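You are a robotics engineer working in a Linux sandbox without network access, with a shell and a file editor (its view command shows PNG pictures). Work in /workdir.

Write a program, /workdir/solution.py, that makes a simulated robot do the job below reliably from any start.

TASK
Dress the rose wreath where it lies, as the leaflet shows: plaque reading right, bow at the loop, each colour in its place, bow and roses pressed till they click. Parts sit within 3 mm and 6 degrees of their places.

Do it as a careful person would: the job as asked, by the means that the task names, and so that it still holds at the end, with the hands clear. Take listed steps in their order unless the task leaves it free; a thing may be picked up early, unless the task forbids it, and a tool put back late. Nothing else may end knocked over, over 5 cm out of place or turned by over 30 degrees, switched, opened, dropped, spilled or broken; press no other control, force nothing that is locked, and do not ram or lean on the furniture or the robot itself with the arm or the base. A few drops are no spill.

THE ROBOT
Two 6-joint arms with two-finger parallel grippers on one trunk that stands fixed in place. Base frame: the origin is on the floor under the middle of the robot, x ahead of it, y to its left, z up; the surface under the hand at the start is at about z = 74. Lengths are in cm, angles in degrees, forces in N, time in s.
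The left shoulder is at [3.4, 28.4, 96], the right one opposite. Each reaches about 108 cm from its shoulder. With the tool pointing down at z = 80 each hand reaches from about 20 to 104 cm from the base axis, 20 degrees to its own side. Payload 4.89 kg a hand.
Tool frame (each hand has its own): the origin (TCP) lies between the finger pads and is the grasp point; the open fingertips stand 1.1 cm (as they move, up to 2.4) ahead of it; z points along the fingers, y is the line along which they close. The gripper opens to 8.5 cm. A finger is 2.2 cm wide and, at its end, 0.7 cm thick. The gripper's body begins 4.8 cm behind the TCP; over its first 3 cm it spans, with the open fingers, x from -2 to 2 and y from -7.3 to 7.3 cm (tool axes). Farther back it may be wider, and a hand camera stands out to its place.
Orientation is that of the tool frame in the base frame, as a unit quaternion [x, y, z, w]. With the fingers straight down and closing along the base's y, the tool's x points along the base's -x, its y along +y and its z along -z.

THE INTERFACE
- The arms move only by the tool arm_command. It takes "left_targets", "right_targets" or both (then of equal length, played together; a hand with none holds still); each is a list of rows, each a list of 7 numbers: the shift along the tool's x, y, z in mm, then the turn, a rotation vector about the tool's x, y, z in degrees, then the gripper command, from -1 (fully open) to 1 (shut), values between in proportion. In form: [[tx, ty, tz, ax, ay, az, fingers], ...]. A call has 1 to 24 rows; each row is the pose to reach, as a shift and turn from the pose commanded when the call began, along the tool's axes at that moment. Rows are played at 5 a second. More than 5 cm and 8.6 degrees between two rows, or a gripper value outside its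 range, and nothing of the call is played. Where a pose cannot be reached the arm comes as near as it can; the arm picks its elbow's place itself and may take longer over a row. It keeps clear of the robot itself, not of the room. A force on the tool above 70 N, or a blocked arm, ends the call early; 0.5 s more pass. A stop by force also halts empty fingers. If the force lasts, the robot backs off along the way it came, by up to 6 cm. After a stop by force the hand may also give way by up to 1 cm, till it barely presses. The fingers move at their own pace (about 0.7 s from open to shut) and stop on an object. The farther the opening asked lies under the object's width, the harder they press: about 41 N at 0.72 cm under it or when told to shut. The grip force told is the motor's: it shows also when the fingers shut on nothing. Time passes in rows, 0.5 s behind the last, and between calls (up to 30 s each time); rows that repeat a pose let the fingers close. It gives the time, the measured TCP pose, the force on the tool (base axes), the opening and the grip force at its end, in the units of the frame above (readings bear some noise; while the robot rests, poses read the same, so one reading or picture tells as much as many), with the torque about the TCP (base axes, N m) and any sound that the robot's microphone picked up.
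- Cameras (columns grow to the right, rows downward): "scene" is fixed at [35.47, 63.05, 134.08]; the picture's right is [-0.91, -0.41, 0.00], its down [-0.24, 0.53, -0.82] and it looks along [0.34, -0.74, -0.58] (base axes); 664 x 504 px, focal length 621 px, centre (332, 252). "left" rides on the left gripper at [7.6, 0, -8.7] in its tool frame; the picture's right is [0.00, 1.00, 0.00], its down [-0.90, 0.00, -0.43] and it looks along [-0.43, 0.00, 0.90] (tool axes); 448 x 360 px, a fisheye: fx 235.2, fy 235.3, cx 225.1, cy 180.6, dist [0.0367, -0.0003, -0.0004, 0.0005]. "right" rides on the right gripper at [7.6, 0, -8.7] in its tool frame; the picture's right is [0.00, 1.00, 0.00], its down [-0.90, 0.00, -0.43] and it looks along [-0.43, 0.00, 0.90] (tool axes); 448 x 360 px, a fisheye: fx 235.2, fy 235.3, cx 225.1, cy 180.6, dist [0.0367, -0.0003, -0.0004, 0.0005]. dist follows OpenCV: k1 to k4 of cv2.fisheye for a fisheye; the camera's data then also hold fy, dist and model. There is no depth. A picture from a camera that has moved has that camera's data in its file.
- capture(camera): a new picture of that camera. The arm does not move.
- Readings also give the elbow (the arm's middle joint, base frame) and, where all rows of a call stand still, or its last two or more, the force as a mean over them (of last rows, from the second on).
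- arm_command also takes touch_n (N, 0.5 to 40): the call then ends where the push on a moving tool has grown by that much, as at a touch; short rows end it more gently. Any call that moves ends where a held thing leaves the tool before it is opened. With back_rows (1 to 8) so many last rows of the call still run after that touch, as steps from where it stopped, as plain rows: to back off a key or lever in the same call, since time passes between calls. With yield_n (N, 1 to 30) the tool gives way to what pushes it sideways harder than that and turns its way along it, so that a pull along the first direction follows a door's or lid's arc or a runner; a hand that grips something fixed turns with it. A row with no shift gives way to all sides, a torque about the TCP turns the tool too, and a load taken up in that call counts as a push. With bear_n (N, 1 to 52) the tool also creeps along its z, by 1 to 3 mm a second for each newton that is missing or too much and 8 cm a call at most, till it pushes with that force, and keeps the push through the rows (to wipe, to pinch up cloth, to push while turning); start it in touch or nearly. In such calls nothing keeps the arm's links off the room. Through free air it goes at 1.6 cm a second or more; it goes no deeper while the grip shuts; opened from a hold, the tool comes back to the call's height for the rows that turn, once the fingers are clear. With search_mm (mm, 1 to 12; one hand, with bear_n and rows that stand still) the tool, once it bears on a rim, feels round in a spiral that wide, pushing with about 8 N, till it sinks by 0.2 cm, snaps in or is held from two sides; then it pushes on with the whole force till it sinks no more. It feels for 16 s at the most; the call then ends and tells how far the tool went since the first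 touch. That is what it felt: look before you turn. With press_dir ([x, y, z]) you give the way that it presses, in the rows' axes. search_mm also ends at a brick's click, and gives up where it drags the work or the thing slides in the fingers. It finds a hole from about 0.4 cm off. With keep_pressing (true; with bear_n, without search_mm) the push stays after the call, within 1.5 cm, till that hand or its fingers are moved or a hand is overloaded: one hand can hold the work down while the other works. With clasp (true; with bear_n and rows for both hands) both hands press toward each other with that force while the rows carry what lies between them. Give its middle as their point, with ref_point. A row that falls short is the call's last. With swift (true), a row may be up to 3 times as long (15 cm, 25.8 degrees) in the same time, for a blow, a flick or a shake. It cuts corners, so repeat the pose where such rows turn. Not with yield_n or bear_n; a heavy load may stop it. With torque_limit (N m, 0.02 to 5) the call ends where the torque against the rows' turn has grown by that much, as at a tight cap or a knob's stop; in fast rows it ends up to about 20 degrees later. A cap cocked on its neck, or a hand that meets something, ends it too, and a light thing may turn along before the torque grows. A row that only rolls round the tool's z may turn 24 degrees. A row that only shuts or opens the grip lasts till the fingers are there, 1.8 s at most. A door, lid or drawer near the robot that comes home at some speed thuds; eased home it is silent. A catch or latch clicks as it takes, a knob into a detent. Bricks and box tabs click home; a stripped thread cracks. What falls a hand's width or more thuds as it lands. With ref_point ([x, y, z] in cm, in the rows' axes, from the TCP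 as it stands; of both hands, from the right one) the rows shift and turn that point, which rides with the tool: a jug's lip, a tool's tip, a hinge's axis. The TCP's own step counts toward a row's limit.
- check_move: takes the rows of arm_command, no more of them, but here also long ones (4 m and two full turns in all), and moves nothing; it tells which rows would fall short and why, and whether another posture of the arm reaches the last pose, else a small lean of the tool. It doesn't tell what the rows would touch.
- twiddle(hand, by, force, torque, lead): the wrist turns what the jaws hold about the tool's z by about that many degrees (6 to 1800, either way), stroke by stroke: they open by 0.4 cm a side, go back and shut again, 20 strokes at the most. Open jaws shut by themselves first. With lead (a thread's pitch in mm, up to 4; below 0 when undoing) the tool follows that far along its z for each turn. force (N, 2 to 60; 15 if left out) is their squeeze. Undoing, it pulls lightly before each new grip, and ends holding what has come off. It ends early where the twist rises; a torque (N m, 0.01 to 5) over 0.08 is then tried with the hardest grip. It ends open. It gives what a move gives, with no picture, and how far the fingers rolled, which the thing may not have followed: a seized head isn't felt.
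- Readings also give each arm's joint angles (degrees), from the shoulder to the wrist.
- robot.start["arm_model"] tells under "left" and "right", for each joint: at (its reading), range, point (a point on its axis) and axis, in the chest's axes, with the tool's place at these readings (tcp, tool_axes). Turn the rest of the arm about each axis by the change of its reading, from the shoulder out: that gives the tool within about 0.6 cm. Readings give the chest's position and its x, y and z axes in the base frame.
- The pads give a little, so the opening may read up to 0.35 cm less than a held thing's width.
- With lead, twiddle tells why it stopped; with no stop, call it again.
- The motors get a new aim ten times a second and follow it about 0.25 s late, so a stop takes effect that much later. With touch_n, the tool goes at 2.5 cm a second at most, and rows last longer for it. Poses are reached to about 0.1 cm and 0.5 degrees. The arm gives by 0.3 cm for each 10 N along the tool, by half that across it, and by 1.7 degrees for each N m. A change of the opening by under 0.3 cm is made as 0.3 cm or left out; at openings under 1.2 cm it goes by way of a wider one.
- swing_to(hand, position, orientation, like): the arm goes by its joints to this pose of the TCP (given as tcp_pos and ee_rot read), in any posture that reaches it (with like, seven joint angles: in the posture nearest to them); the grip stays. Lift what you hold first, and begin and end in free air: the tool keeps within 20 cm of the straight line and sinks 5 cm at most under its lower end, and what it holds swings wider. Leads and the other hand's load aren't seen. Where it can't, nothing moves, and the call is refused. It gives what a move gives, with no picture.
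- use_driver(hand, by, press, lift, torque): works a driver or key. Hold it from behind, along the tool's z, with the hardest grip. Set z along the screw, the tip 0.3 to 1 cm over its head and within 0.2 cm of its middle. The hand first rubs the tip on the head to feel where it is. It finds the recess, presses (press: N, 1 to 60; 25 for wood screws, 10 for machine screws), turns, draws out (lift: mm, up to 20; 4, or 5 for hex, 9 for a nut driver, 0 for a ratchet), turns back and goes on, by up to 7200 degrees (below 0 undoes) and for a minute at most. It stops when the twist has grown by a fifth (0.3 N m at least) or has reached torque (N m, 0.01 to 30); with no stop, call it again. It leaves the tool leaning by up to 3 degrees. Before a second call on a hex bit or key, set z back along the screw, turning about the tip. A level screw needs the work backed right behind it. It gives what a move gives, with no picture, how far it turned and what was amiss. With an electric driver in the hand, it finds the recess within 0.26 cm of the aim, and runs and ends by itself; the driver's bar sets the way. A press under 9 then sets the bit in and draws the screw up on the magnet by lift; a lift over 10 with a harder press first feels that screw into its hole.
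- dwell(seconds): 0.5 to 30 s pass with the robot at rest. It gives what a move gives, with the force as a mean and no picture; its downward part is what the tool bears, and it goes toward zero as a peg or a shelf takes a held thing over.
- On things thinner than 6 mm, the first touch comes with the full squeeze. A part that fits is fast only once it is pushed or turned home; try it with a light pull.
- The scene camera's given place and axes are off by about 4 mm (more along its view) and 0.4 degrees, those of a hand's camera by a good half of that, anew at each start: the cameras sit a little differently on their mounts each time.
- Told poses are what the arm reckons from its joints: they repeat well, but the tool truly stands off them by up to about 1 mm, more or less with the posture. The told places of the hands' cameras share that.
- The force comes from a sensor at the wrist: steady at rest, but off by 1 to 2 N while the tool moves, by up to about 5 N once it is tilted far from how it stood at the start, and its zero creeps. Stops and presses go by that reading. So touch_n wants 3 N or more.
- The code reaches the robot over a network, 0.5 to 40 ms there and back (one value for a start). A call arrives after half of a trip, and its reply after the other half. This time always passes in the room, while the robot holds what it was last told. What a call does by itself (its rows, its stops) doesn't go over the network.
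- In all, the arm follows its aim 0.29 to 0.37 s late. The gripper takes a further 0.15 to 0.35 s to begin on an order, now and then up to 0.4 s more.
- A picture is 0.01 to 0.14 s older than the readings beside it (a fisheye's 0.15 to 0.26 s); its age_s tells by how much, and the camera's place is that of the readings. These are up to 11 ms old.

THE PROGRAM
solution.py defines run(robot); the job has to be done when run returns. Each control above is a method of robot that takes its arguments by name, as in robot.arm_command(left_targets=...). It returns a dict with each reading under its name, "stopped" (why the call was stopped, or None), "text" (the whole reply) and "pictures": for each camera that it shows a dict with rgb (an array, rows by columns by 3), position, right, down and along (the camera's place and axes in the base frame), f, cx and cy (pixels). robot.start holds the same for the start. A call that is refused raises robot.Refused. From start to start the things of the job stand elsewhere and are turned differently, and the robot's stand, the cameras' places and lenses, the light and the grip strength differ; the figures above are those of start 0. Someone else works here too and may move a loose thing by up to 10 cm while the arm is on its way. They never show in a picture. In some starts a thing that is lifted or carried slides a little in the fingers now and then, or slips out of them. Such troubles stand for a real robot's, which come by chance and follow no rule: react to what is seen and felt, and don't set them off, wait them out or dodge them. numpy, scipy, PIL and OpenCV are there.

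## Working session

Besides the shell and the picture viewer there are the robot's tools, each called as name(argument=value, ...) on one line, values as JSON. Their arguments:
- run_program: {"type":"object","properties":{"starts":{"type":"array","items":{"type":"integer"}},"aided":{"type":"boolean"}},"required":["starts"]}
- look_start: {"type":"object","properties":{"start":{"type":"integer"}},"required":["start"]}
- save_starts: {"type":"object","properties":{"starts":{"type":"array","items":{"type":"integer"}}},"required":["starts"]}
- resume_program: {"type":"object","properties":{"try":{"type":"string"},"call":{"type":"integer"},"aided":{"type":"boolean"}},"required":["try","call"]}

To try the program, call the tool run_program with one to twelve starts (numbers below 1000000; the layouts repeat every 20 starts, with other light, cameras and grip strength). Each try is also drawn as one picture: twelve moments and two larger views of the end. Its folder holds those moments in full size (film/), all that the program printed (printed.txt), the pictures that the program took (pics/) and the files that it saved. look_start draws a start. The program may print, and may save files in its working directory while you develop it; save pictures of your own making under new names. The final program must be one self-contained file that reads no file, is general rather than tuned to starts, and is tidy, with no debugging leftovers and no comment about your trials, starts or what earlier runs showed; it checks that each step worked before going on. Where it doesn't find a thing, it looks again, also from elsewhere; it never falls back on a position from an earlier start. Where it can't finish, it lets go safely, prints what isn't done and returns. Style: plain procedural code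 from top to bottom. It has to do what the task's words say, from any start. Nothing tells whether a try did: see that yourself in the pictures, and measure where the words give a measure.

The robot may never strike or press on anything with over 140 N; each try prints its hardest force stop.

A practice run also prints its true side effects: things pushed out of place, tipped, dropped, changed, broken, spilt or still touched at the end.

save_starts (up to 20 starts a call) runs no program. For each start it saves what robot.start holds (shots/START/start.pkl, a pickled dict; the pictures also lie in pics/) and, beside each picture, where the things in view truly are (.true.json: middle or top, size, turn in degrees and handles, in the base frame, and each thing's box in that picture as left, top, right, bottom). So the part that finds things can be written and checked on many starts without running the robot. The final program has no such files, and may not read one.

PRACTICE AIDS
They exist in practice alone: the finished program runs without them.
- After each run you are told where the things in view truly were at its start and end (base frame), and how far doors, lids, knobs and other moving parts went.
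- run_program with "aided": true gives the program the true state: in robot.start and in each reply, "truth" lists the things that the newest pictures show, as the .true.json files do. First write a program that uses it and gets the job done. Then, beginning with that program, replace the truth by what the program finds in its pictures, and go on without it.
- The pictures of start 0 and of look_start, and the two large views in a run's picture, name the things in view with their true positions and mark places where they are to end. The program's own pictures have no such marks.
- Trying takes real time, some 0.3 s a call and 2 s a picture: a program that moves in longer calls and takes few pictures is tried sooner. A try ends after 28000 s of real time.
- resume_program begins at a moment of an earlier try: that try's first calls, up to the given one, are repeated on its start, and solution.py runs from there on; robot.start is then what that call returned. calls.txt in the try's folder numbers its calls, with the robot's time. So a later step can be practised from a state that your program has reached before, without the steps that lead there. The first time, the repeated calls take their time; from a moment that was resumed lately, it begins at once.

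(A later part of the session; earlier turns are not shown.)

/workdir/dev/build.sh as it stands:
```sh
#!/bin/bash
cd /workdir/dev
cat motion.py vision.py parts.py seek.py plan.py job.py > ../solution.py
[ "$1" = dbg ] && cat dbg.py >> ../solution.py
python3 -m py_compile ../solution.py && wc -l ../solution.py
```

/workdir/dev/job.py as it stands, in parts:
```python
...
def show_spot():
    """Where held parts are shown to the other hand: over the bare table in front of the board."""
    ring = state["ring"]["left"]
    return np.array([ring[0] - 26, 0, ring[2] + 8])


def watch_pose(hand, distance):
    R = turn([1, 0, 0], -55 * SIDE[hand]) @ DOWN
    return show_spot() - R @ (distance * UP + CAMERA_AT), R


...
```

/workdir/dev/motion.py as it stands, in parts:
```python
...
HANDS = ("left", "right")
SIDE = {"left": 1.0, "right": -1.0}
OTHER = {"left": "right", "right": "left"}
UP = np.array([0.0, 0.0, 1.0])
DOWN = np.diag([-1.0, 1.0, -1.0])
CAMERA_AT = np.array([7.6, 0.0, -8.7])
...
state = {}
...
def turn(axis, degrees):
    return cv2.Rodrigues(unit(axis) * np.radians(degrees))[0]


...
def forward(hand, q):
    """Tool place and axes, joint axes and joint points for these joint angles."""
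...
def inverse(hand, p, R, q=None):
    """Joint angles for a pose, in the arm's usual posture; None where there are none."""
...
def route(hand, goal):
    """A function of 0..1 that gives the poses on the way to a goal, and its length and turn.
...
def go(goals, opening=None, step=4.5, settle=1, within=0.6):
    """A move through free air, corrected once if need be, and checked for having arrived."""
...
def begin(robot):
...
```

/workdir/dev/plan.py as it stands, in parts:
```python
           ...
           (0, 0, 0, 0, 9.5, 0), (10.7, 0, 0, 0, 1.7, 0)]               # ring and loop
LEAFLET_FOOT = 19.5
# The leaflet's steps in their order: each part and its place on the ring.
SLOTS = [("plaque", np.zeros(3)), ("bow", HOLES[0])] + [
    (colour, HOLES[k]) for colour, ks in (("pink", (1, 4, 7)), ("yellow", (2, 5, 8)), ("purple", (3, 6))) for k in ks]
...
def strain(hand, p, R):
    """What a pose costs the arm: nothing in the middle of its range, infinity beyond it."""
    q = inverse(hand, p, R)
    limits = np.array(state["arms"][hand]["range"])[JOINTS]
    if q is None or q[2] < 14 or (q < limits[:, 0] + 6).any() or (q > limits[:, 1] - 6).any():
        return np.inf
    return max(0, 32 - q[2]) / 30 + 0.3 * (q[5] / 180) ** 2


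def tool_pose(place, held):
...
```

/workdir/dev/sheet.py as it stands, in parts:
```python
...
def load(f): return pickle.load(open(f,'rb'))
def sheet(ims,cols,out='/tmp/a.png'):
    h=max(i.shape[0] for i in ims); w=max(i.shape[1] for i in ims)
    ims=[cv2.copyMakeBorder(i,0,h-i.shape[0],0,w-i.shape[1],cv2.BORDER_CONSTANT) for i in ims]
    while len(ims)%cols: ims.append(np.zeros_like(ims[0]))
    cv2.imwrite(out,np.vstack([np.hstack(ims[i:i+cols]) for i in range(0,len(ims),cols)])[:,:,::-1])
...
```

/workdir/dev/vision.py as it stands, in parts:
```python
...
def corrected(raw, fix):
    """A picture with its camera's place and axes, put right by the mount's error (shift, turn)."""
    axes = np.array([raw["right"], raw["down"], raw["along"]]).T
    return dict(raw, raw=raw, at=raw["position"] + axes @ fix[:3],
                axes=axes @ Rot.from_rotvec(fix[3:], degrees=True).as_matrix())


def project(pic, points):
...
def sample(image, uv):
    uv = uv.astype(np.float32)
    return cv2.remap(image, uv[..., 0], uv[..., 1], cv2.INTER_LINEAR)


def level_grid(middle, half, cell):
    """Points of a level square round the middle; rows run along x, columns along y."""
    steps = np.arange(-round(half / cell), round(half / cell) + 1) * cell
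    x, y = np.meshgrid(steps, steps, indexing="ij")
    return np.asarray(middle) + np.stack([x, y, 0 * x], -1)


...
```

```bash
cd /workdir/dev; cat job.py
```

```text
# ---------------------------------------------------------------- getting about and looking

RING_TOP = 76.2
SIGHT = np.array([-0.4307, 0, 0.9025])


def picture(hand):
    raw = call("capture", camera=hand)["pictures"][hand]
    pic = corrected(dict(raw, hand=hand, cast=state["cast"][hand]), state["fix"][hand])
    pic["free"] = unhidden(pic, pose(hand), state["now"][hand + "_opening"], state["load"][hand])
    return pic


def travel(hand, goal, opening=None, settle=1):
    """Takes a hand to a goal in free air: straight where that way is clear, else higher up and nearer the robot."""
    points, around = hand_points(max(state["opening"][hand], opening or 0)), solids(hand)
    if state["load"][hand]:
        points = np.concatenate([points, part_points(*state["load"][hand])])
    at, _, _ = route(hand, goal)
    if min(room(hand, p + points @ R.T, around, 0.6) for p, R in map(at, np.linspace(0.05, 0.95, 16))) < 0.3:
        for p, R in (pose(hand), goal):
            go({hand: (p + [-6, 0, 6], R)})
    go({hand: goal}, None if opening is None else {hand: opening}, settle=settle)


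def within_reach(hand, p, R):
    """The pose, drawn towards the shoulder as far as the arm and the leaflet need."""
    points = hand_points(8.5)
    for _ in range(20):
        if strain(hand, p, R) < np.inf and room(hand, p + points @ R.T, np.array(FIXTURE)) > 1:
            break
        p = p + 1.5 * unit([6 - p[0], 42 * SIDE[hand] - p[1], 0])
    return p, R


def look_round(hand, target, distance, views):
    """Pictures of a place from several sides; each view is an azimuth and an angle from overhead."""
    pics = []
    for azimuth, zenith in views:
        R = turn(UP, SIDE[hand] * azimuth) @ turn([0, 1, 0], 25.5 - zenith) @ DOWN
        travel(hand, within_reach(hand, target - R @ (distance * SIGHT + CAMERA_AT), R), 8.5, settle=3)
        pics.append(picture(hand))
    return pics


def show_spot():
    """Where held parts are shown to the other hand: over the bare table in front of the board."""
    ring = state["ring"]["left"]
    return np.array([ring[0] - 26, 0, ring[2] + 8])


def watch_pose(hand, distance):
    R = turn([1, 0, 0], -55 * SIDE[hand]) @ DOWN
    return show_spot() - R @ (distance * UP + CAMERA_AT), R


def stand_aside(hand):
    goal = watch_pose(hand, 40)
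    if miss({hand: goal}) > 1:
        travel(hand, goal, 1.5)


def find_ring(pics):
    """Finds the ring, and from its holes how each hand's camera sits on its mount."""
    middle = rough_ring(pics, RING_TOP)
    for x in (60, 75, 48):
        if middle is None:
            go({hand: (np.array([x, 18 * SIDE[hand], 108]), DOWN) for hand in HANDS}, settle=2)
            middle = rough_ring([picture(hand) for hand in HANDS], RING_TOP)
    if middle is None:
        raise GiveUp("the ring is not found")
    state["ring"] = {hand: np.r_[middle, 0] for hand in HANDS}
    for hand in HANDS:
        stand_aside(OTHER[hand])
        for distance in (20, 24, 17):
            pics = look_round(hand, middle, distance, ((-75, 45), (0, 30), (75, 45)))
            ring = match_ring(pics, middle)
            if ring is not None:
                ring, fixes, error = fit_ring(pics, ring, state["fix"], [hand])
                if error < 0.8:
                    break
        else:
            raise GiveUp("the ring's holes are not found")
        state["ring"][hand], state["fix"], middle = ring, fixes, ring[:3]
        state["cast"][hand] = colour_cast([corrected(pic["raw"], fixes[hand]) for pic in pics], ring)


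def note_parts(pics, middle, half):
    """Brings the list of loose parts up to date within a square round a place."""
    ring = state["ring"]["left"]
    state["loose"] = [(kind, p) for kind, p in state["loose"] if np.abs(p - middle)[:2].max() > half - 2]
    for kind, p, _ in spot_parts(pics, np.r_[middle[:2], ring[2]], half):
        known = [(SLOTS[slot][0], on_ring(ring, SLOTS[slot][1])) for slot in state["done"]] + state["loose"]
        again = any(other == kind and np.linalg.norm((p - q)[:2]) < 1.5 * PARTS[kind]["radius"] for other, q in known)
        on_leaflet = p[0] > ring[0] + LEAFLET_FOOT + 0.5 and abs(p[1] - ring[1]) < 45
        if not again and not on_leaflet and np.abs(p - middle)[:2].max() < half - 1:
            state["loose"].append((kind, p))


def find_parts(kind):
    """Looks over the board and, as long as no loose part of this kind shows, over the table round it."""
    middle, pics = state["ring"]["left"][:3], []
    for spots in (((2, 23), (-16, 23)), ((-8, 15), (-30, 18)), ((-22, 44), (2, 44))):
        for x, y in spots:
            go({hand: within_reach(hand, np.array([middle[0] + x + 7.6, middle[1] + y * SIDE[hand], middle[2] + 19]), DOWN)
                for hand in HANDS}, {hand: 8.5 for hand in HANDS}, settle=2)
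            pics += [picture(hand) for hand in HANDS]
        state["loose"] = []
        note_parts(pics, middle, 42 if len(pics) < 12 else 62)
        if any(other == kind for other, _ in state["loose"]):
            return True
    return False


def study(hand, kind, guess):
    """The place and axes of the part of this kind that lies near the guess. It leaves the list of loose parts."""
    stand_aside(OTHER[hand])
    pics = look_round(hand, np.r_[guess[:2], state["ring"][hand][2]], 17, ((-70, 40), (0, 40), (70, 40)))
    note_parts(pics, guess, 10)
    away = [np.linalg.norm((p - guess)[:2]) if other == kind else np.inf for other, p in state["loose"]]
    if min(away, default=np.inf) > 3:
        raise Trouble("the part is not where it was")
    (p, R), quality, _ = fit_part(pics, kind, state["loose"].pop(int(np.argmin(away)))[1])
    if quality < 0.7:
        raise Trouble("the part is not made out")
    part, tilt = PARTS[kind], angle(R[:, 2], UP)
    if part["round"]:
        axes = turn(UP, np.degrees(np.arctan2(R[1, 2], R[0, 2]))) @ turn([0, 1, 0], tilt) if tilt > 18 else np.eye(3)
    else:
        axes = R if tilt > 6 else swing(R[:, 2], UP) @ R
    return p + part["middle"] * (R[:, 2] - axes[:, 2]), axes


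def is_there(pic, kind, place):
    """Whether the picture shows the part at this place, as far as the place can be seen."""
    view = window(pic, place[0] + PARTS[kind]["middle"] * place[1][:, 2], PARTS[kind]["radius"] + 1.3, 0.06)
    prepare([view], kind)
    alike, visible = likeness(view, kind, place)
    return alike > 0.6 or visible < 0.2


# ---------------------------------------------------------------- handling

HOPS = [(0, 0, 0)] + list(circle(0.17, 0, 6))


def feel_down(hand, goal, step):
    """Lowers the hand to its goal or to the first touch, and tells how far above the goal it is."""
    move({hand: goal}, step=step, settle=0 if step < 0.2 else 2, touch_n=3 if step < 0.2 else 4)
    return pose(hand)[0][2] - goal[0][2]


def press(hand, force):
    """Presses straight down and eases off again."""
    down = [float(v) for v in -pose(hand)[1][2]]
    for push, rows in ((force, 5), (1, 3)):
        call("arm_command", **{hand + "_targets": [row(hand)] * rows}, bear_n=push, press_dir=down)


def rise(hand, height):
    p, R = pose(hand)
    go({hand: (p + height * UP, R)}, step=1.5, settle=0)


def holds(hand):
    return state["now"][hand + "_opening"] > state["opening"][hand] + 0.1


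def let_go(hand):
    set_opening(hand, min(8.5, state["now"][hand + "_opening"] + 1.1))
    state["load"][hand] = None
    rise(hand, 5)


def take(hand, kind, place, grip, goal, held):
    """Closes the fingers on a part, and notes how it sits in them."""
    p, R = goal
    travel(hand, (p + 4.5 * UP, R), grip["gape"], settle=3)
    if not is_there(picture(hand), kind, place):
        raise Trouble("the part has moved")
    short = feel_down(hand, goal, 0.3)
    if short > 0.5:
        raise Trouble("something is in the fingers' way")
    if state["now"]["stopped"]:
        rise(hand, 0.2)
    off = R.T @ (p - pose(hand)[0])
    set_opening(hand, grip["width"] - grip["squeeze"])
    if state["now"][hand + "_grip_force"] < 4:
        set_opening(hand, state["opening"][hand] - 0.3)
    if not holds(hand):
        raise Trouble("the fingers closed on nothing")
    state["load"][hand] = kind, (held[0] + off * [1, 0, 1], held[1])
    if abs(state["now"][hand + "_opening"] - grip["width"]) > 0.6:
        raise Trouble("the part sits wrongly in the fingers")


def inspect(hand):
    """Shows the held part's pegs to the other hand's camera from three sides, and notes how it truly sits."""
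    kind, held = state["load"][hand]
    tips = held[0] - PARTS[kind]["peg_length"] * held[1][:, 2]
    rolls = (-130, -30, 120) if pose(hand)[1][1, 0] < 0 else (120, -30, -130)
    shots = []
    for roll in rolls:
        R = turn([1, 0, 0], -35 * SIDE[hand]) @ DOWN @ turn(UP, roll)
        if shots:
            go({hand: (show_spot() - R @ tips, R)}, settle=3)
        else:
            travel(hand, (show_spot() - R @ tips, R), settle=0)
            go({OTHER[hand]: watch_pose(OTHER[hand], 12.5)}, settle=3)
        shots.append((picture(OTHER[hand]), pose(hand)))
    go({OTHER[hand]: watch_pose(OTHER[hand], 40)}, settle=0)
    state["load"][hand] = kind, fit_held(kind, held, shots)


def ring_now(hand, slot):
    """The ring's place as its open holes show it just now, those near the slot counting most."""
    pic, ring, sights = picture(hand), state["ring"][hand], []
    for hole in HOLES:
        if all(np.linalg.norm(hole - SLOTS[done][1]) > 2.5 for done in state["done"]):
            uv = hole_pixel(pic, on_ring(ring, hole), 0.7)
            if uv is not None and sample(cv2.erode(pic["free"], np.ones((9, 9))), uv[None, None])[0, 0] > 0.5:
                sights.append((hole, uv, 0.4 + 0.25 * np.linalg.norm(hole - SLOTS[slot][1])))
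    if not sights:
        raise Trouble("the ring's holes are not seen")

    def misfit(x):
        return np.r_[np.ravel([(project(pic, on_ring(ring + x, hole)) - uv) / spread for hole, uv, spread in sights]),
                     x / [1, 1, 0.001, 0.7]]
    return ring + least_squares(misfit, np.zeros(4), loss="soft_l1").x


def insert(hand, slot, grip):
    """Sets the held part's pegs into their holes and presses it home. Where they stand on the wood, it hops round."""
    kind, held = state["load"][hand]
    _, goal = plan_seat(hand, slot, held, grip)
    if goal is None:
        raise Trouble("the part cannot be brought to its place as it is held")
    p, R = goal
    travel(hand, (p - 6.5 * R[:, 2], R), settle=3)
    was, now = state["ring"][hand], ring_now(hand, slot)
    spin = turn(UP, now[3] - was[3])
    p, R = now[:3] + spin @ (p - was[:3]), spin @ R
    length = PARTS[kind]["peg_length"]
    for hop in HOPS:
        above = {hand: (p + hop + (length + 0.45) * UP, R)}
        go(above, step=2, settle=3)
        if miss(above) > 0.05:
            go(above, settle=2)
        if not holds(hand):
            raise Trouble("the part has slipped out")
        feel_down(hand, (p + hop, R), 0.12)
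        press(hand, 8)
        if "snap" in state["heard"] or pose(hand)[0][2] - p[2] < 0.55 * length:
            return
    raise Trouble("the peg does not find its hole")


def press_home(hand, slot):
    """Presses on a part's top with the shut fingers, and checks that it is as low as it should be."""
    kind, hole = SLOTS[slot]
    p = on_ring(state["ring"][hand], hole) + (PARTS[kind]["top"] + tip_ahead(0)) * UP
    R = swing(pose(hand)[1][:, 2], -UP) @ pose(hand)[1]
    if strain(hand, p, R) == np.inf:
        R = turn([0, 1, 0], -15) @ DOWN
        p = p + tip_ahead(0) * (-UP - R[:, 2]) + 0.25 * UP
    travel(hand, (p + 2.5 * UP, R), 0.0, settle=4)
    short = feel_down(hand, (p - 0.4 * UP, R), 0.18) - 0.4
    for force in (6,) if kind == "plaque" else (10, 17):
        if abs(short) < 0.6 and "snap" not in state["heard"]:
            press(hand, force)
            short = pose(hand)[0][2] - p[2]
    rise(hand, 4)
    if abs(short) > 0.35:
        raise Trouble("the part is not down in its place")


def seated(hand, slot):
    ring = state["ring"][hand]
    return on_ring(ring, SLOTS[slot][1]), turn(UP, ring[3])


def straighten(hand, slot):
    """The bow can turn on its one peg: looks at it, and turns it square if it is not."""
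    home = seated(hand, slot)
    for _ in range(3):
        p, R = study(hand, "bow", home[0])
        twist = rotvec(R @ home[1].T)[2]
        if np.linalg.norm((p - home[0])[:2]) > 0.6 or angle(R[:, 2], UP) > 15:
            raise Trouble("the bow is not in its place")
        if abs(twist) < 2.5:
            return
        place = home[0], turn(UP, twist) @ home[1]
        _, plan = plan_grasp(hand, slot, place, True)
        if plan is None:
            break
        take(hand, "bow", place, *plan)
        go({hand: tool_pose(home, plan[2])}, settle=3)
        press(hand, 8)
        let_go(hand)
    raise Trouble("the bow does not sit square")


def lay_down(hand):
    """Lays the held part on the bare table, no more tilted than it lies by itself, and with room all round."""
    kind, held = state["load"][hand]
    ring, around, options = state["ring"][hand], solids(hand), []
    points, load = hand_points(state["opening"][hand], min(8.5, state["opening"][hand] + 1.5)), part_points(kind, held)
    spot = max((np.array([ring[0] - 25, y * SIDE[hand], ring[2] - 2.2]) for y in (12, 20, 4, 28)),
               key=lambda spot: min([9] + [np.linalg.norm(p - spot) for _, p in state["loose"]]))
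    for lean, yaw in itertools.product(range(-54, 55, 9), range(0, 360, 15)):
        R = turn([1, 0, 0], lean) @ turn(UP, yaw) @ DOWN
        up = R @ held[1][:, 2]
        bottom = (load @ R.T)[:, 2].min()
        fall = max(0, 0.3 + bottom - (points @ R.T)[:, 2].min())
        p = np.r_[(spot - R @ held[0])[:2], spot[2] + fall - bottom]
        if room(hand, p + points @ R.T, around) > 0.5:
            options.append(((lean / 50) ** 2 + max(0, angle(up, UP) - PARTS[kind]["lies_at"]) / 12 + abs(up[0]) + fall, p, R))
    _, p, R = min(((cost + strain(hand, p, R), p, R) for cost, p, R in sorted(options, key=lambda option: option[0])[:20]),
                  key=lambda option: option[0])
    travel(hand, (p + 4 * UP, R))
    feel_down(hand, (p, R), 0.3)
    let_go(hand)
    state["loose"].append((kind, spot + 1.5 * UP))


def dress(slots):
    """Brings one loose part to one of these slots or, if it lies awkwardly, to where it can be taken better."""
    slot, i, hands = assign(slots)
    kind, guess = state["loose"][i]
    state["heard"] = ""
    for hand in hands:
        place = study(hand, kind, guess)
        cost, plan = plan_grasp(hand, slot, place, True)
        in_the_open = guess[0] < state["ring"][hand][0] - 20
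        direct = cost < (5 if in_the_open else 2.3)
        if not direct:
            _, plan = plan_grasp(hand, slot, place, False)
        if plan:
            break
    else:
        raise Trouble("the part cannot be gripped where it lies")
    take(hand, kind, place, *plan)
    rise(hand, 5)
    if not direct:
        return lay_down(hand)
    inspect(hand)
    insert(hand, slot, plan[0])
    let_go(hand)
    if "snap" not in state["heard"]:
        press_home(hand, slot)
    if kind == "bow":
        straighten(hand, slot)
    elif not is_there(picture(hand), kind, seated(hand, slot)):
        raise Trouble("the part is not seen in its place")
    state["done"].append(slot)


def free_hands():
    """After a mishap: puts down what is still held and gets both hands clear."""
    for hand in HANDS:
        if np.linalg.norm(pose(hand)[0] - watch_pose(hand, 12.5)[0]) < 2:
            stand_aside(hand)
    for hand in HANDS:
        if pose(hand)[0][2] < state["ring"][hand][2] + 6:
            if not (state["load"][hand] and holds(hand)):
                set_opening(hand, min(8.5, max(state["now"][hand + "_opening"], state["opening"][hand] + 1)))
            rise(hand, 5)
        if state["load"][hand] and holds(hand):
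            lay_down(hand)
        state["load"][hand] = None


def fill(kind):
    """Fills all the slots of one kind, looking afresh after each mishap."""
    for _ in range(10):
        slots = [slot for slot, (other, _) in enumerate(SLOTS) if other == kind and slot not in state["done"]]
        try:
            free_hands()
            if not slots or not (any(other == kind for other, _ in state["loose"]) or find_parts(kind)):
                return
            dress(slots)
        except Trouble as trouble:
            print(f"{kind}: {trouble}; trying again")
            state["stale"] = True
            state["loose"] = [(other, p) for other, p in state["loose"] if other != kind]


def run(robot):
    begin(robot)
    try:
        find_ring([corrected(pic, np.zeros(6)) for pic in robot.start["pictures"].values()])
        for kind in ("plaque", "bow", "pink", "yellow", "purple"):
            fill(kind)
        for hand in HANDS:
            stand_aside(hand)
    except (GiveUp, Trouble, robot.Refused) as reason:
        print("stopped:", reason)
    missing = [kind for slot, (kind, _) in enumerate(SLOTS) if slot not in state["done"]]
    print("not done: " + ", ".join(missing) if missing else "the wreath is dressed")
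```

View /workdir/start0/pics/000_scene.png

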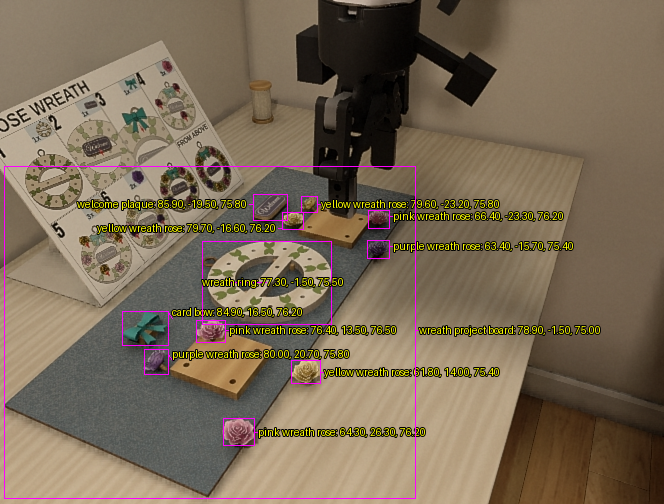

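```bash
cd /workdir/runs/008_start13; ls . film; cat calls.txt log.txt printed.txt; cat ../008_start3/log.txt
```

```text
.:
calls.txt
film
film.png
log.txt
pics
printed.txt
solution.py

film:
00_0s.png
01_0s.png
02_0s.png
03_0s.png
04_0s.png
05_0s.png
06_3s.png
07_3s.png
08_3s.png
09_3s.png
10_3s.png
11_3s.png
1 2.5 s arm_command
3s/2/#1 STOPPED stopped in row 9 (right hand): the arm was blocked (forearm on something outside); the commanded pose is now the measured one
3s/2/#1 find_ring TROUBLE a hand did not get to its goal (stopped in row 9 (right hand): the arm was blocked (forearm on something outside); the commanded pose is now the measured one)
stopped: a hand did not get to its goal (stopped in row 9 (right hand): the arm was blocked (forearm on something outside); the commanded pose is now the measured one)
not done: plaque, bow, pink, pink, pink, yellow, yellow, yellow, purple, purple
3s/2/#1 STOPPED stopped in row 9 (right hand): the arm was blocked; the commanded pose is now the measured one
3s/2/#1 find_ring TROUBLE a hand did not get to its goal (stopped in row 9 (right hand): the arm was blocked; the commanded pose is now the measured one)
```

View /workdir/runs/008_start13/film.png

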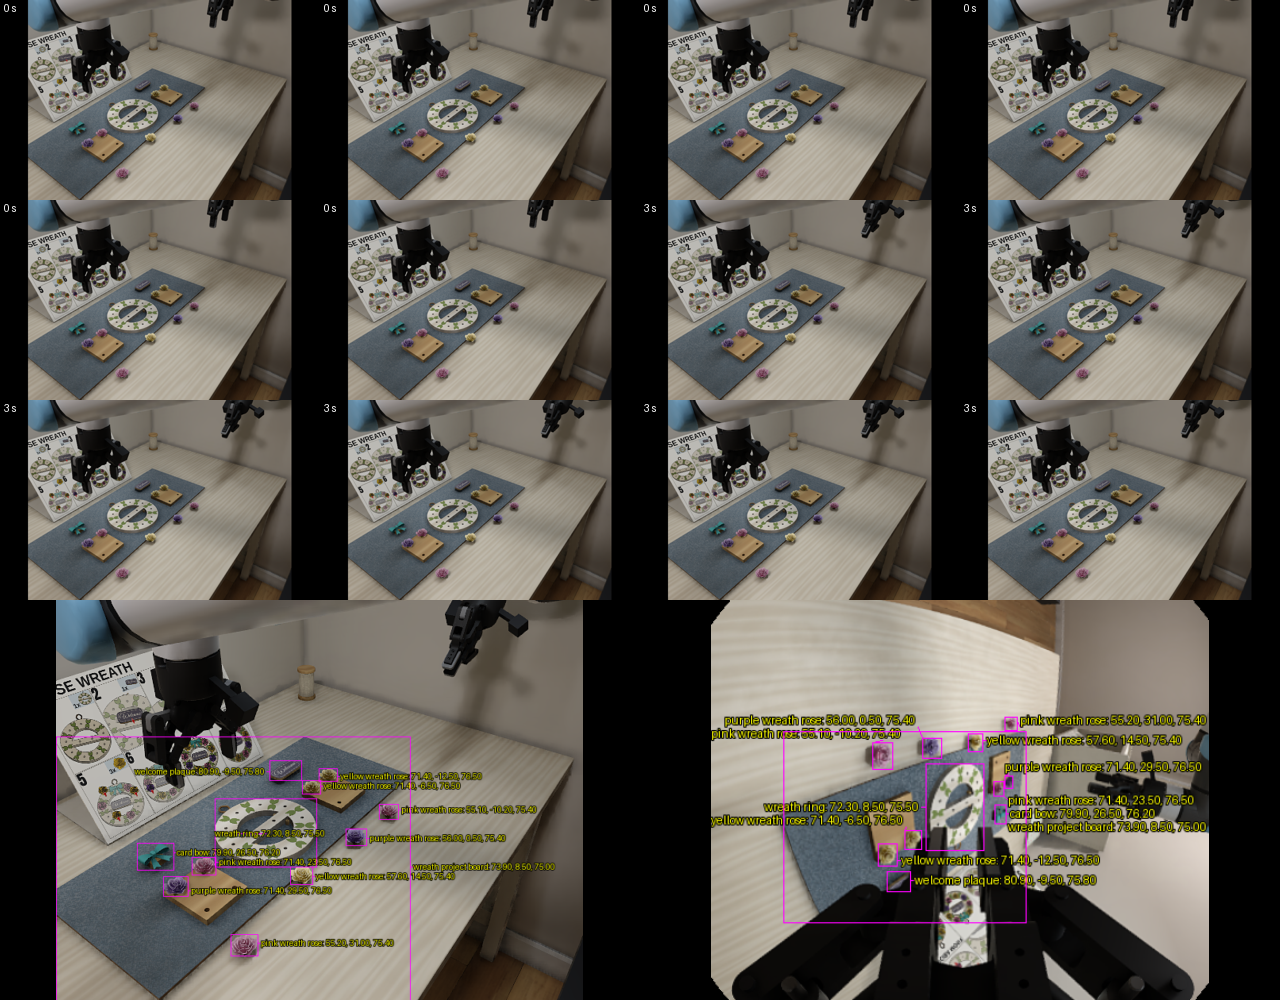

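```bash
cd /workdir/dev; cat t12.py; cat sheet.py; python3 - <<'E'
import pickle, numpy as np
np.set_printoptions(precision=1, suppress=True, linewidth=200)
s=pickle.load(open('../shots/13/start.pkl','rb'))
for h in ('left','right'):
    m=s['arm_model'][h]
    for k in m: print(h,k,np.array(m[k]).tolist())
print([ (k,v) for k,v in s.items() if k not in('pictures','arm_model')])
E
```

```text
for f in ('motion','vision','parts','seek','plan'): exec(open(f+'.py').read())
from sheet import *; import glob,json,time,sys
np.set_printoptions(precision=1,suppress=True,linewidth=200)
class Rb: pass
def true_place(t,C):
    """approximate pose from the truth record"""
    kind=[k for k in PARTS if k in t['name']][0]; c=np.array(t['centre']); tilt=t['tilt']; R=turn(UP,t['yaw']+90)
    if kind=='bow':
        R=R@(turn([0,1,0],tilt) if tilt>45 else turn([1,0,0],tilt)); off=[-1.1,0,.12]
        if tilt<45 and R[:2,2]@(C+[10,18,0]-c)[:2]>0: R=turn(UP,t['yaw']+90)@turn([1,0,0],-tilt)
    elif kind=='plaque':
        R=R@turn([0,1,0],tilt); off=[0,0,-.1]
        rest=C+[10,-18,0]
        if R[:2,2]@(rest-c)[:2]>0: R=turn(UP,t['yaw']+90)@turn([0,1,0],-tilt)
    else:
        off=[0,0,.4]; rel=c-C; blk=np.array([np.clip(rel[0],-8,2),np.sign(rel[1])*np.clip(abs(rel[1]),13.5,22.5)])
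        away=rel[:2]-blk; R=turn(UP,np.degrees(np.arctan2(away[1],away[0])))@turn([0,1,0],tilt)
    return kind,(c-R@off,R)
for s in range(20):
    rb=Rb(); rb.start=load(f'../shots/{s}/start.pkl'); begin(rb)
    T={}
    for f in sorted(glob.glob(f'../shots/{s}/pics/*.true.json')):
        for t in json.load(open(f))['things']: T[(t['name'],tuple(t['centre']))]=t
    T=list(T.values()); C=np.array([t for t in T if 'ring' in t['name']][0]['centre'])+[-1.4,0,.7]
    P=[true_place(t,C) for t in T if any(k in t['name'] for k in('rose','bow','plaque'))]
    state.update(ring={h:np.r_[C,0] for h in HANDS},done=[],loose=[(k,p+R[:,2]*PARTS[k]['middle']) for k,(p,R) in P])
    out=[]; t0=time.time()
    for kind in ('plaque','bow','pink','yellow','purple'):
        while True:
            slots=[i for i,(k,_) in enumerate(SLOTS) if k==kind and i not in state['done']]
            if not slots: break
            slot,i,hands=assign(slots); state['loose'].pop(i); _,place=P.pop(i)
            h=hands[0]
            for direct in (True,False):
                c,g=plan_grasp(h,slot,place,direct)
                if not g: out.append(f'{kind}!!NONE')
                elif (c>.8 and kind in('bow','plaque')) or c>1.7 or not direct:
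                    grip,(p,R),held=g; tilt=angle(held[1][:,2],-UP); gc=held[0]+held[1]@(grip['height']*UP)
                    out.append(f"{kind[:2] if direct else 'RELAY'}{h[0]} t{angle(place[1][:,2],UP):.0f} w{grip['width']} l{angle(R[:,2],-UP):.0f}+{tilt:.0f} b{tip_ahead(grip['width'])-gc[2]:.2f} s{gc[0]:.1f} c{c:.1f}")
                if c<2.2: break
            state['done'].append(slot)
    print(s,'%.0fs'%(time.time()-t0),' | '.join(out),flush=True)
import cv2,numpy as np,pickle
def load(f): return pickle.load(open(f,'rb'))
def sheet(ims,cols,out='/tmp/a.png'):
    h=max(i.shape[0] for i in ims); w=max(i.shape[1] for i in ims)
    ims=[cv2.copyMakeBorder(i,0,h-i.shape[0],0,w-i.shape[1],cv2.BORDER_CONSTANT) for i in ims]
    while len(ims)%cols: ims.append(np.zeros_like(ims[0]))
    cv2.imwrite(out,np.vstack([np.hstack(ims[i:i+cols]) for i in range(0,len(ims),cols)])[:,:,::-1])
def crop(im,u,v,r,z):
    im=cv2.copyMakeBorder(im,300,300,300,300,cv2.BORDER_CONSTANT); u=int(np.clip(u,-100,600))+300; v=int(np.clip(v,-100,500))+300
    return cv2.resize(im[v-r:v+r,u-r:u+r],None,fx=z,fy=z,interpolation=cv2.INTER_CUBIC)
left at [2.39, 15.55, 0.0, 91.9, 107.47, 89.99, 2.39]
left range [[-170.0, 170.0], [-95.0, 112.0], [0.0, 0.0], [2.0, 164.0], [-66.0, 273.0], [-170.0, 170.0], [-175.0, 175.0]]
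left point [[6.0, 42.0, 0.0], [5.43, 28.21, 0.0], [5.43, 28.21, 0.0], [17.36, 40.83, 40.94], [54.72, 39.27, 29.18], [54.19, 26.58, 29.18], [64.18, 26.16, 19.19]]
left axis [[0.0, 0.0, -1.0], [0.0416, 0.9991, 0.0], [0.0, 0.0, 0.0], [0.0416, 0.9991, 0.0], [-0.0416, -0.9991, 0.0], [0.9991, -0.0416, 0.0002], [-0.0002, 0.0002, 1.0]]
left slides [False, False, False, False, False, False, False]
left tcp [64.19, 26.16, 4.98]
left tool_axes [[-1.0, -0.0001, -0.0002], [-0.0001, 1.0, -0.0002], [0.0002, -0.0002, -1.0]]
right at [12.14, 3.18, 0.0, 96.24, 99.38, 90.14, 12.16]
right range [[-170.0, 170.0], [-95.0, 112.0], [0.0, 0.0], [2.0, 164.0], [-66.0, 273.0], [-170.0, 170.0], [-175.0, 175.0]]
right point [[6.0, -42.0, 0.0], [3.1, -28.51, 0.0], [3.1, -28.51, 0.0], [8.16, -40.82, 42.43], [45.97, -32.69, 36.02], [43.3, -20.27, 36.02], [53.07, -18.19, 26.01]]
right axis [[0.0, 0.0, 1.0], [-0.2103, 0.9776, 0.0], [0.0, 0.0, 0.0], [-0.2103, 0.9776, 0.0], [0.2103, -0.9776, 0.0], [-0.9776, -0.2103, 0.0009], [-0.0003, -0.0026, -1.0]]
right slides [False, False, False, False, False, False, False]
right tcp [53.06, -18.23, 11.8]
right tool_axes [[-1.0, 0.0003, 0.0003], [0.0003, 1.0, -0.0026], [-0.0003, -0.0026, -1.0]]
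[('stopped', None), ('text', 'clock: 0.0\nleft_tcp_pos: [64.18, 26.19, 100.99]\nleft_ee_rot: [0.0, 1.0, 0.0, 0.0]\nleft_wrist_force: [0.0, 0.0, 0.0]\nleft_ft_torque: [0.0, 0.0, 0.0]\nleft_opening: 8.51\nleft_grip_force: 0.0\nleft_joint angles: [2.4, 15.6, 0.0, 91.9, 107.5, 90.0, 2.4]\nleft_elbow: [17.39, 40.81, 136.91]\nright_tcp_pos: [53.05, -18.22, 107.79]\nright_ee_rot: [0.0, 1.0, -0.001, 0.0]\nright_wrist_force: [0.0, 0.0, 0.0]\nright_ft_torque: [0.0, 0.0, 0.0]\nright_opening: 8.51\nright_grip_force: 0.0\nright_joint angles: [12.1, 3.2, 0.0, 96.2, 99.4, 90.1, 12.2]\nright_elbow: [8.2, -40.81, 138.38]\nchest position: [-0.01, 0.02, 96.0]\nchest axes: [[1.0, 0.0, 0.0], [0.0, 1.0, 0.0], [0.0, 0.0, 1.0]]'), ('clock', 0.0), ('left_tcp_pos', [64.18, 26.19, 100.99]), ('left_ee_rot', [0.0, 1.0, 0.0, 0.0]), ('left_wrist_force', [0.0, 0.0, 0.0]), ('left_ft_torque', [0.0, 0.0, 0.0]), ('left_opening', 8.51), ('left_grip_force', 0.0), ('left_joint angles', [2.4, 15.6, 0.0, 91.9, 107.5, 90.0, 2.4]), ('left_elbow', [17.39, 40.81, 136.91]), ('right_tcp_pos', [53.05, -18.22, 107.79]), ('right_ee_rot', [0.0, 1.0, -0.001, 0.0]), ('right_wrist_force', [0.0, 0.0, 0.0]), ('right_ft_torque', [0.0, 0.0, 0.0]), ('right_opening', 8.51), ('right_grip_force', 0.0), ('right_joint angles', [12.1, 3.2, 0.0, 96.2, 99.4, 90.1, 12.2]), ('right_elbow', [8.2, -40.81, 138.38]), ('chest position', [-0.01, 0.02, 96.0]), ('chest axes', [[1.0, 0.0, 0.0], [0.0, 1.0, 0.0], [0.0, 0.0, 1.0]])]
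```

```bash
cd /workdir/dev; cat > t13.py <<'E'
for f in ('motion','vision','parts','seek','plan'): exec(open(f+'.py').read())
from sheet import *; import glob,json,time,sys
np.set_printoptions(precision=1,suppress=True,linewidth=200)
ims=[]
for s in (13,3,0,8):
    st=load(f'../shots/{s}/start.pkl')
    T={}
    for f in sorted(glob.glob(f'../shots/{s}/pics/*.true.json')):
        for t in json.load(open(f))['things']: T[(t['name'],tuple(t['centre']))]=t
    T=list(T.values()); C=np.array([t for t in T if 'ring' in t['name']][0]['centre'])+[-1.4,0,.7]
    print(s,C,[(t['name'],t['centre']) for t in T if 'rose' not in t['name']])
    for cam in ('scene','left','right'):
        pic=corrected(st['pictures'][cam],np.zeros(6))
        g=level_grid([C[0],C[1],74],100,0.5)[::-1,::-1]
        im=sample(pic['rgb'],project(pic,g)).copy()
        for k in range(-100,101,20):
            cv2.line(im,(200-2*k,0),(200-2*k,10),(255,0,0),1); cv2.line(im,(0,200-2*k),(10,200-2*k),(255,0,0),1)
        for k in (-60,60): cv2.line(im,(200-2*k,0),(200-2*k,400),(0,255,0),1)
        ims.append(im)
sheet(ims,3)
E
python3 t13.py
```

```text
13 [70.9  8.5 76.2] [('welcome plaque', [80.9, -9.5, 75.8]), ('card bow', [79.9, 26.5, 76.2]), ('wreath ring', [72.3, 8.5, 75.5]), ('wreath project board', [73.9, 8.5, 75.0])]
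3 [65.9  8.5 76.2] [('welcome plaque', [75.1, -6.1, 75.5]), ('card bow', [76.6, 26.3, 76.2]), ('wreath ring', [67.3, 8.5, 75.5]), ('wreath project board', [68.9, 8.5, 75.0])]
0 [75.9 -1.5 76.2] [('welcome plaque', [85.9, -19.5, 75.8]), ('card bow', [84.9, 16.5, 76.2]), ('wreath ring', [77.3, -1.5, 75.5]), ('wreath project board', [78.9, -1.5, 75.0])]
8 [65.9  3.5 76.2] [('welcome plaque', [79.1, -17.5, 75.5]), ('card bow', [79.2, 19.3, 75.9]), ('wreath ring', [67.3, 3.5, 75.5]), ('wreath project board', [68.9, 3.5, 75.0])]
```

View /tmp/a.png

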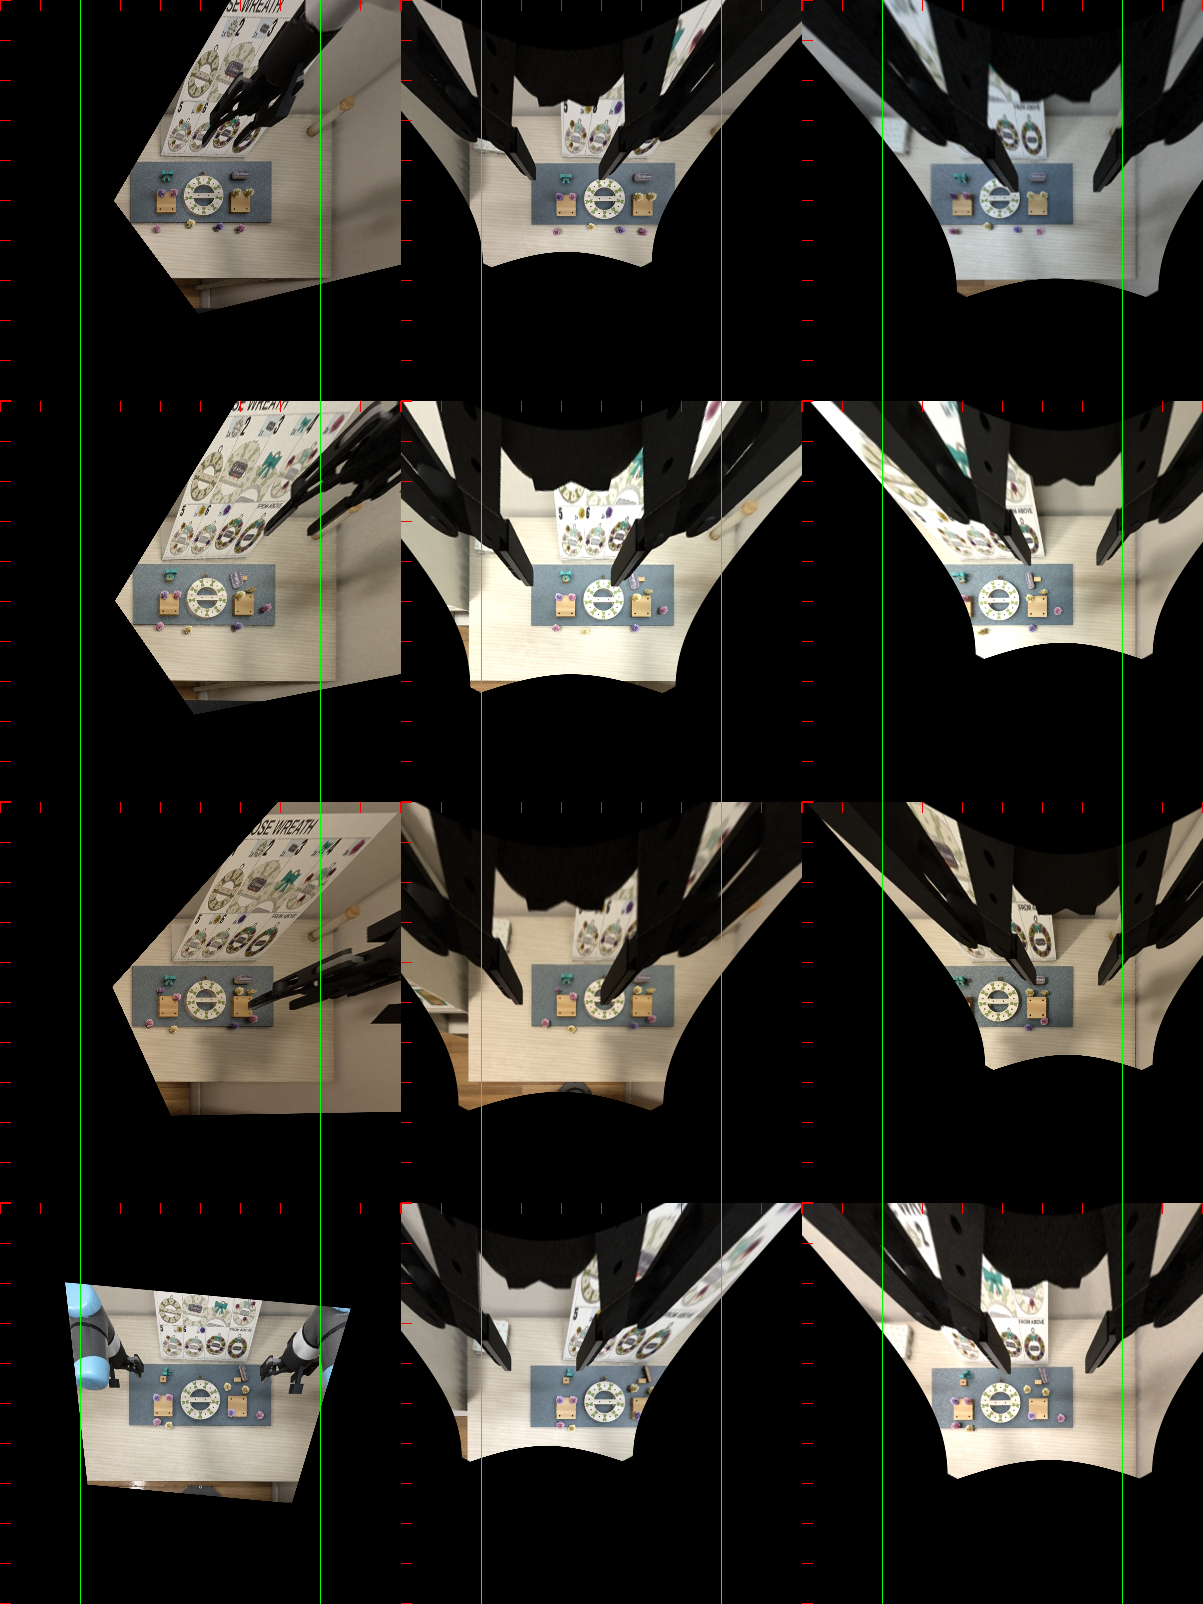

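```bash
cd /workdir/dev; cat > t14.py <<'E'
for f in ('motion','vision','parts','seek','plan','job'): exec(open(f+'.py').read())
from sheet import *; import glob,json,time,sys
np.set_printoptions(precision=1,suppress=True,linewidth=200)
class Rb: pass
for s,C in ((13,[70.9,8.5,76.2]),(3,[65.9,8.5,76.2])):
    rb=Rb(); rb.start=load(f'../shots/{s}/start.pkl'); begin(rb)
    state['ring']={h:np.r_[C,0] for h in HANDS}
    at,l,sp=route('right',watch_pose('right',40)); n=int(np.ceil(max(l/4.5,sp/7.8)))
    print(s,n,l,sp)
    for i in range(n+1):
        q=inverse('right',*at(i/n)); P=forward('right',q)[3]
        print(i,at(i/n)[0],q,'elbow',P[2],'wrist',P[3],P[4])
    for d in (12.5,):
        q=inverse('right',*watch_pose('right',d)); P=forward('right',q)[3]; print(d,q,P[2],P[3],P[4])
E
python3 t14.py
```

```text
13 8 9.334199986222195 55.114591520829
0 [ 53.  -18.2 107.8] [12.1  3.2 96.3 99.4 90.1 12.1] elbow [  8.1 -40.8 138.4] wrist [ 45.9 -32.7 132. ] [ 43.3 -20.3 132. ]
1 [ 53.  -19.1 107.1] [  7.8   1.1 100.  102.   83.3   7.9] elbow [  6.7 -41.2 138.5] wrist [ 44.8 -35.9 131. ] [ 43.1 -23.4 131. ]
2 [ 52.9 -20.1 106.4] [  3.4  -0.6 103.4 103.7  76.3   3.5] elbow [  5.5 -41.3 138.5] wrist [ 43.7 -39.1 129.8] [ 42.9 -26.4 129.8]
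3 [ 52.8 -21.  105.7] [ -1.1  -1.7 106.6 104.5  69.4  -1.2] elbow [  4.7 -41.3 138.5] wrist [ 42.6 -42.  128.4] [ 42.9 -29.3 128.4]
4 [ 52.8 -21.9 105. ] [ -5.6  -2.4 109.4 104.2  62.7  -6.3] elbow [  4.3 -41.1 138.5] wrist [ 41.6 -44.8 127. ] [ 42.8 -32.1 127. ]
5 [ 52.7 -22.9 104.3] [ -9.9  -2.5 111.9 102.7  56.2 -11.9] elbow [  4.3 -41.  138.5] wrist [ 40.7 -47.3 125.4] [ 42.9 -34.8 125.4]
6 [ 52.6 -23.8 103.6] [-14.   -1.9 113.8  99.9  50.2 -18.4] elbow [  4.8 -41.  138.5] wrist [ 40.1 -49.7 123.9] [ 43.1 -37.4 123.9]
7 [ 52.6 -24.7 102.9] [-17.6  -0.7 115.2  95.9  44.8 -25.5] elbow [  5.7 -41.2 138.5] wrist [ 39.7 -52.  122.2] [ 43.5 -39.9 122.2]
8 [ 52.5 -25.6 102.2] [-21.    1.2 116.   90.1  40.1 -33.8] elbow [  7.1 -41.6 138.5] wrist [ 39.6 -54.1 120.6] [ 44.2 -42.3 120.6]
12.5 [  6.8  28.6 123.7 161.9  35.6  11.7] [ 26.1 -38.9 133.3] [ 44.2 -36.7  98.6] [ 42.7 -24.1  98.6]
3 8 17.64782255782164 55.00022226770562
0 [ 64.7 -21.9 102.7] [  6.5  17.3  87.1 104.5  90.    6.6] elbow [ 18.4 -39.9 136.6] wrist [ 56.2 -35.6 126.9] [ 54.7 -23.  126.9]
1 [ 62.6 -22.3 102.6] [  3.4  13.3  92.8 106.5  83.1   3.5] elbow [ 15.7 -40.7 137.4] wrist [ 53.3 -38.5 126.6] [ 52.5 -25.8 126.6]
2 [ 60.4 -22.8 102.6] [  0.1   9.5  98.1 107.7  76.2   0.2] elbow [ 13.  -41.3 137.9] wrist [ 50.4 -41.3 126. ] [ 50.4 -28.6 126. ]
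3 [ 58.3 -23.3 102.5] [ -3.5   6.  103.2 108.   69.3  -3.7] elbow [ 10.5 -41.6 138.3] wrist [ 47.4 -43.9 125.4] [ 48.2 -31.2 125.4]
4 [ 56.1 -23.7 102.4] [ -7.3   2.9 107.9 107.1  62.7  -8.1] elbow [  8.2 -41.6 138.5] wrist [ 44.6 -46.3 124.5] [ 46.2 -33.7 124.5]
5 [ 54.  -24.2 102.4] [-11.3   0.  112.3 104.7  56.4 -13.5] elbow [  6.2 -41.3 138.5] wrist [ 41.7 -48.4 123.6] [ 44.2 -36.  123.6]
6 [ 51.8 -24.7 102.3] [-15.3  -2.5 116.2 100.7  50.5 -20. ] elbow [  4.4 -40.9 138.5] wrist [ 39.  -50.3 122.7] [ 42.4 -38.1 122.7]
7 [ 49.7 -25.2 102.2] [-19.4  -4.5 119.5  94.6  45.4 -27.8] elbow [  3.  -40.2 138.4] wrist [ 36.6 -52.1 121.8] [ 40.8 -40.1 121.8]
8 [ 47.5 -25.6 102.2] [-23.5  -6.  122.2  86.5  41.3 -37.2] elbow [  2.2 -39.6 138.3] wrist [ 34.4 -53.6 121. ] [ 39.5 -42.  121. ]
12.5 [  7.6  25.5 131.1 167.4  35.7  13.2] [ 24.  -38.9 134.4] [ 39.4 -36.8  98.4] [ 37.8 -24.2  98.4]
```

```bash
cd /workdir/dev; python3 - <<'E'
import re
s=open('job.py').read()
s=s.replace('''def watch_pose(hand, distance):
    R = turn([1, 0, 0], -55 * SIDE[hand]) @ DOWN
    return show_spot() - R @ (distance * UP + CAMERA_AT), R


def stand_aside(hand):
    goal = watch_pose(hand, 40)
''','''def watch_pose(hand):
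    R = turn([1, 0, 0], -55 * SIDE[hand]) @ DOWN
    return show_spot() - R @ (12.5 * UP + CAMERA_AT), R


def stand_aside(hand):
    goal = state["ring"][hand][:3] + [-22, 38 * SIDE[hand], 20], DOWN
''')
s=s.replace('watch_pose(OTHER[hand], 12.5)','watch_pose(OTHER[hand])').replace('watch_pose(hand, 12.5)','watch_pose(hand)')
s=s.replace('''    go({OTHER[hand]: watch_pose(OTHER[hand], 40)}, settle=0)
''','''    stand_aside(OTHER[hand])
''')
s=s.replace('''            state["stale"] = True
''','')
open('job.py','w').write(s)
s=open('plan.py').read()
s=s.replace('''LEAFLET_FOOT = 19.5
''','''LEAFLET_FOOT = 19.5
ARM_ROOM = 58.5                                                         # to either side of the ring, short of the wall
''')
s=s.replace('''        return np.inf
    return max(0, 32''','''        return np.inf
    if np.abs(forward(hand, q)[3][2:, 1] - state["ring"][hand][1]).max() > ARM_ROOM:
        return np.inf
    return max(0, 32''')
open('plan.py','w').write(s)
E
./build.sh dbg; nproc; free -g
```

```text
1269 ../solution.py
2
               total        used        free      shared  buff/cache   available
Mem:               3           0           3           0           0           3
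Swap:              0           0           0
```

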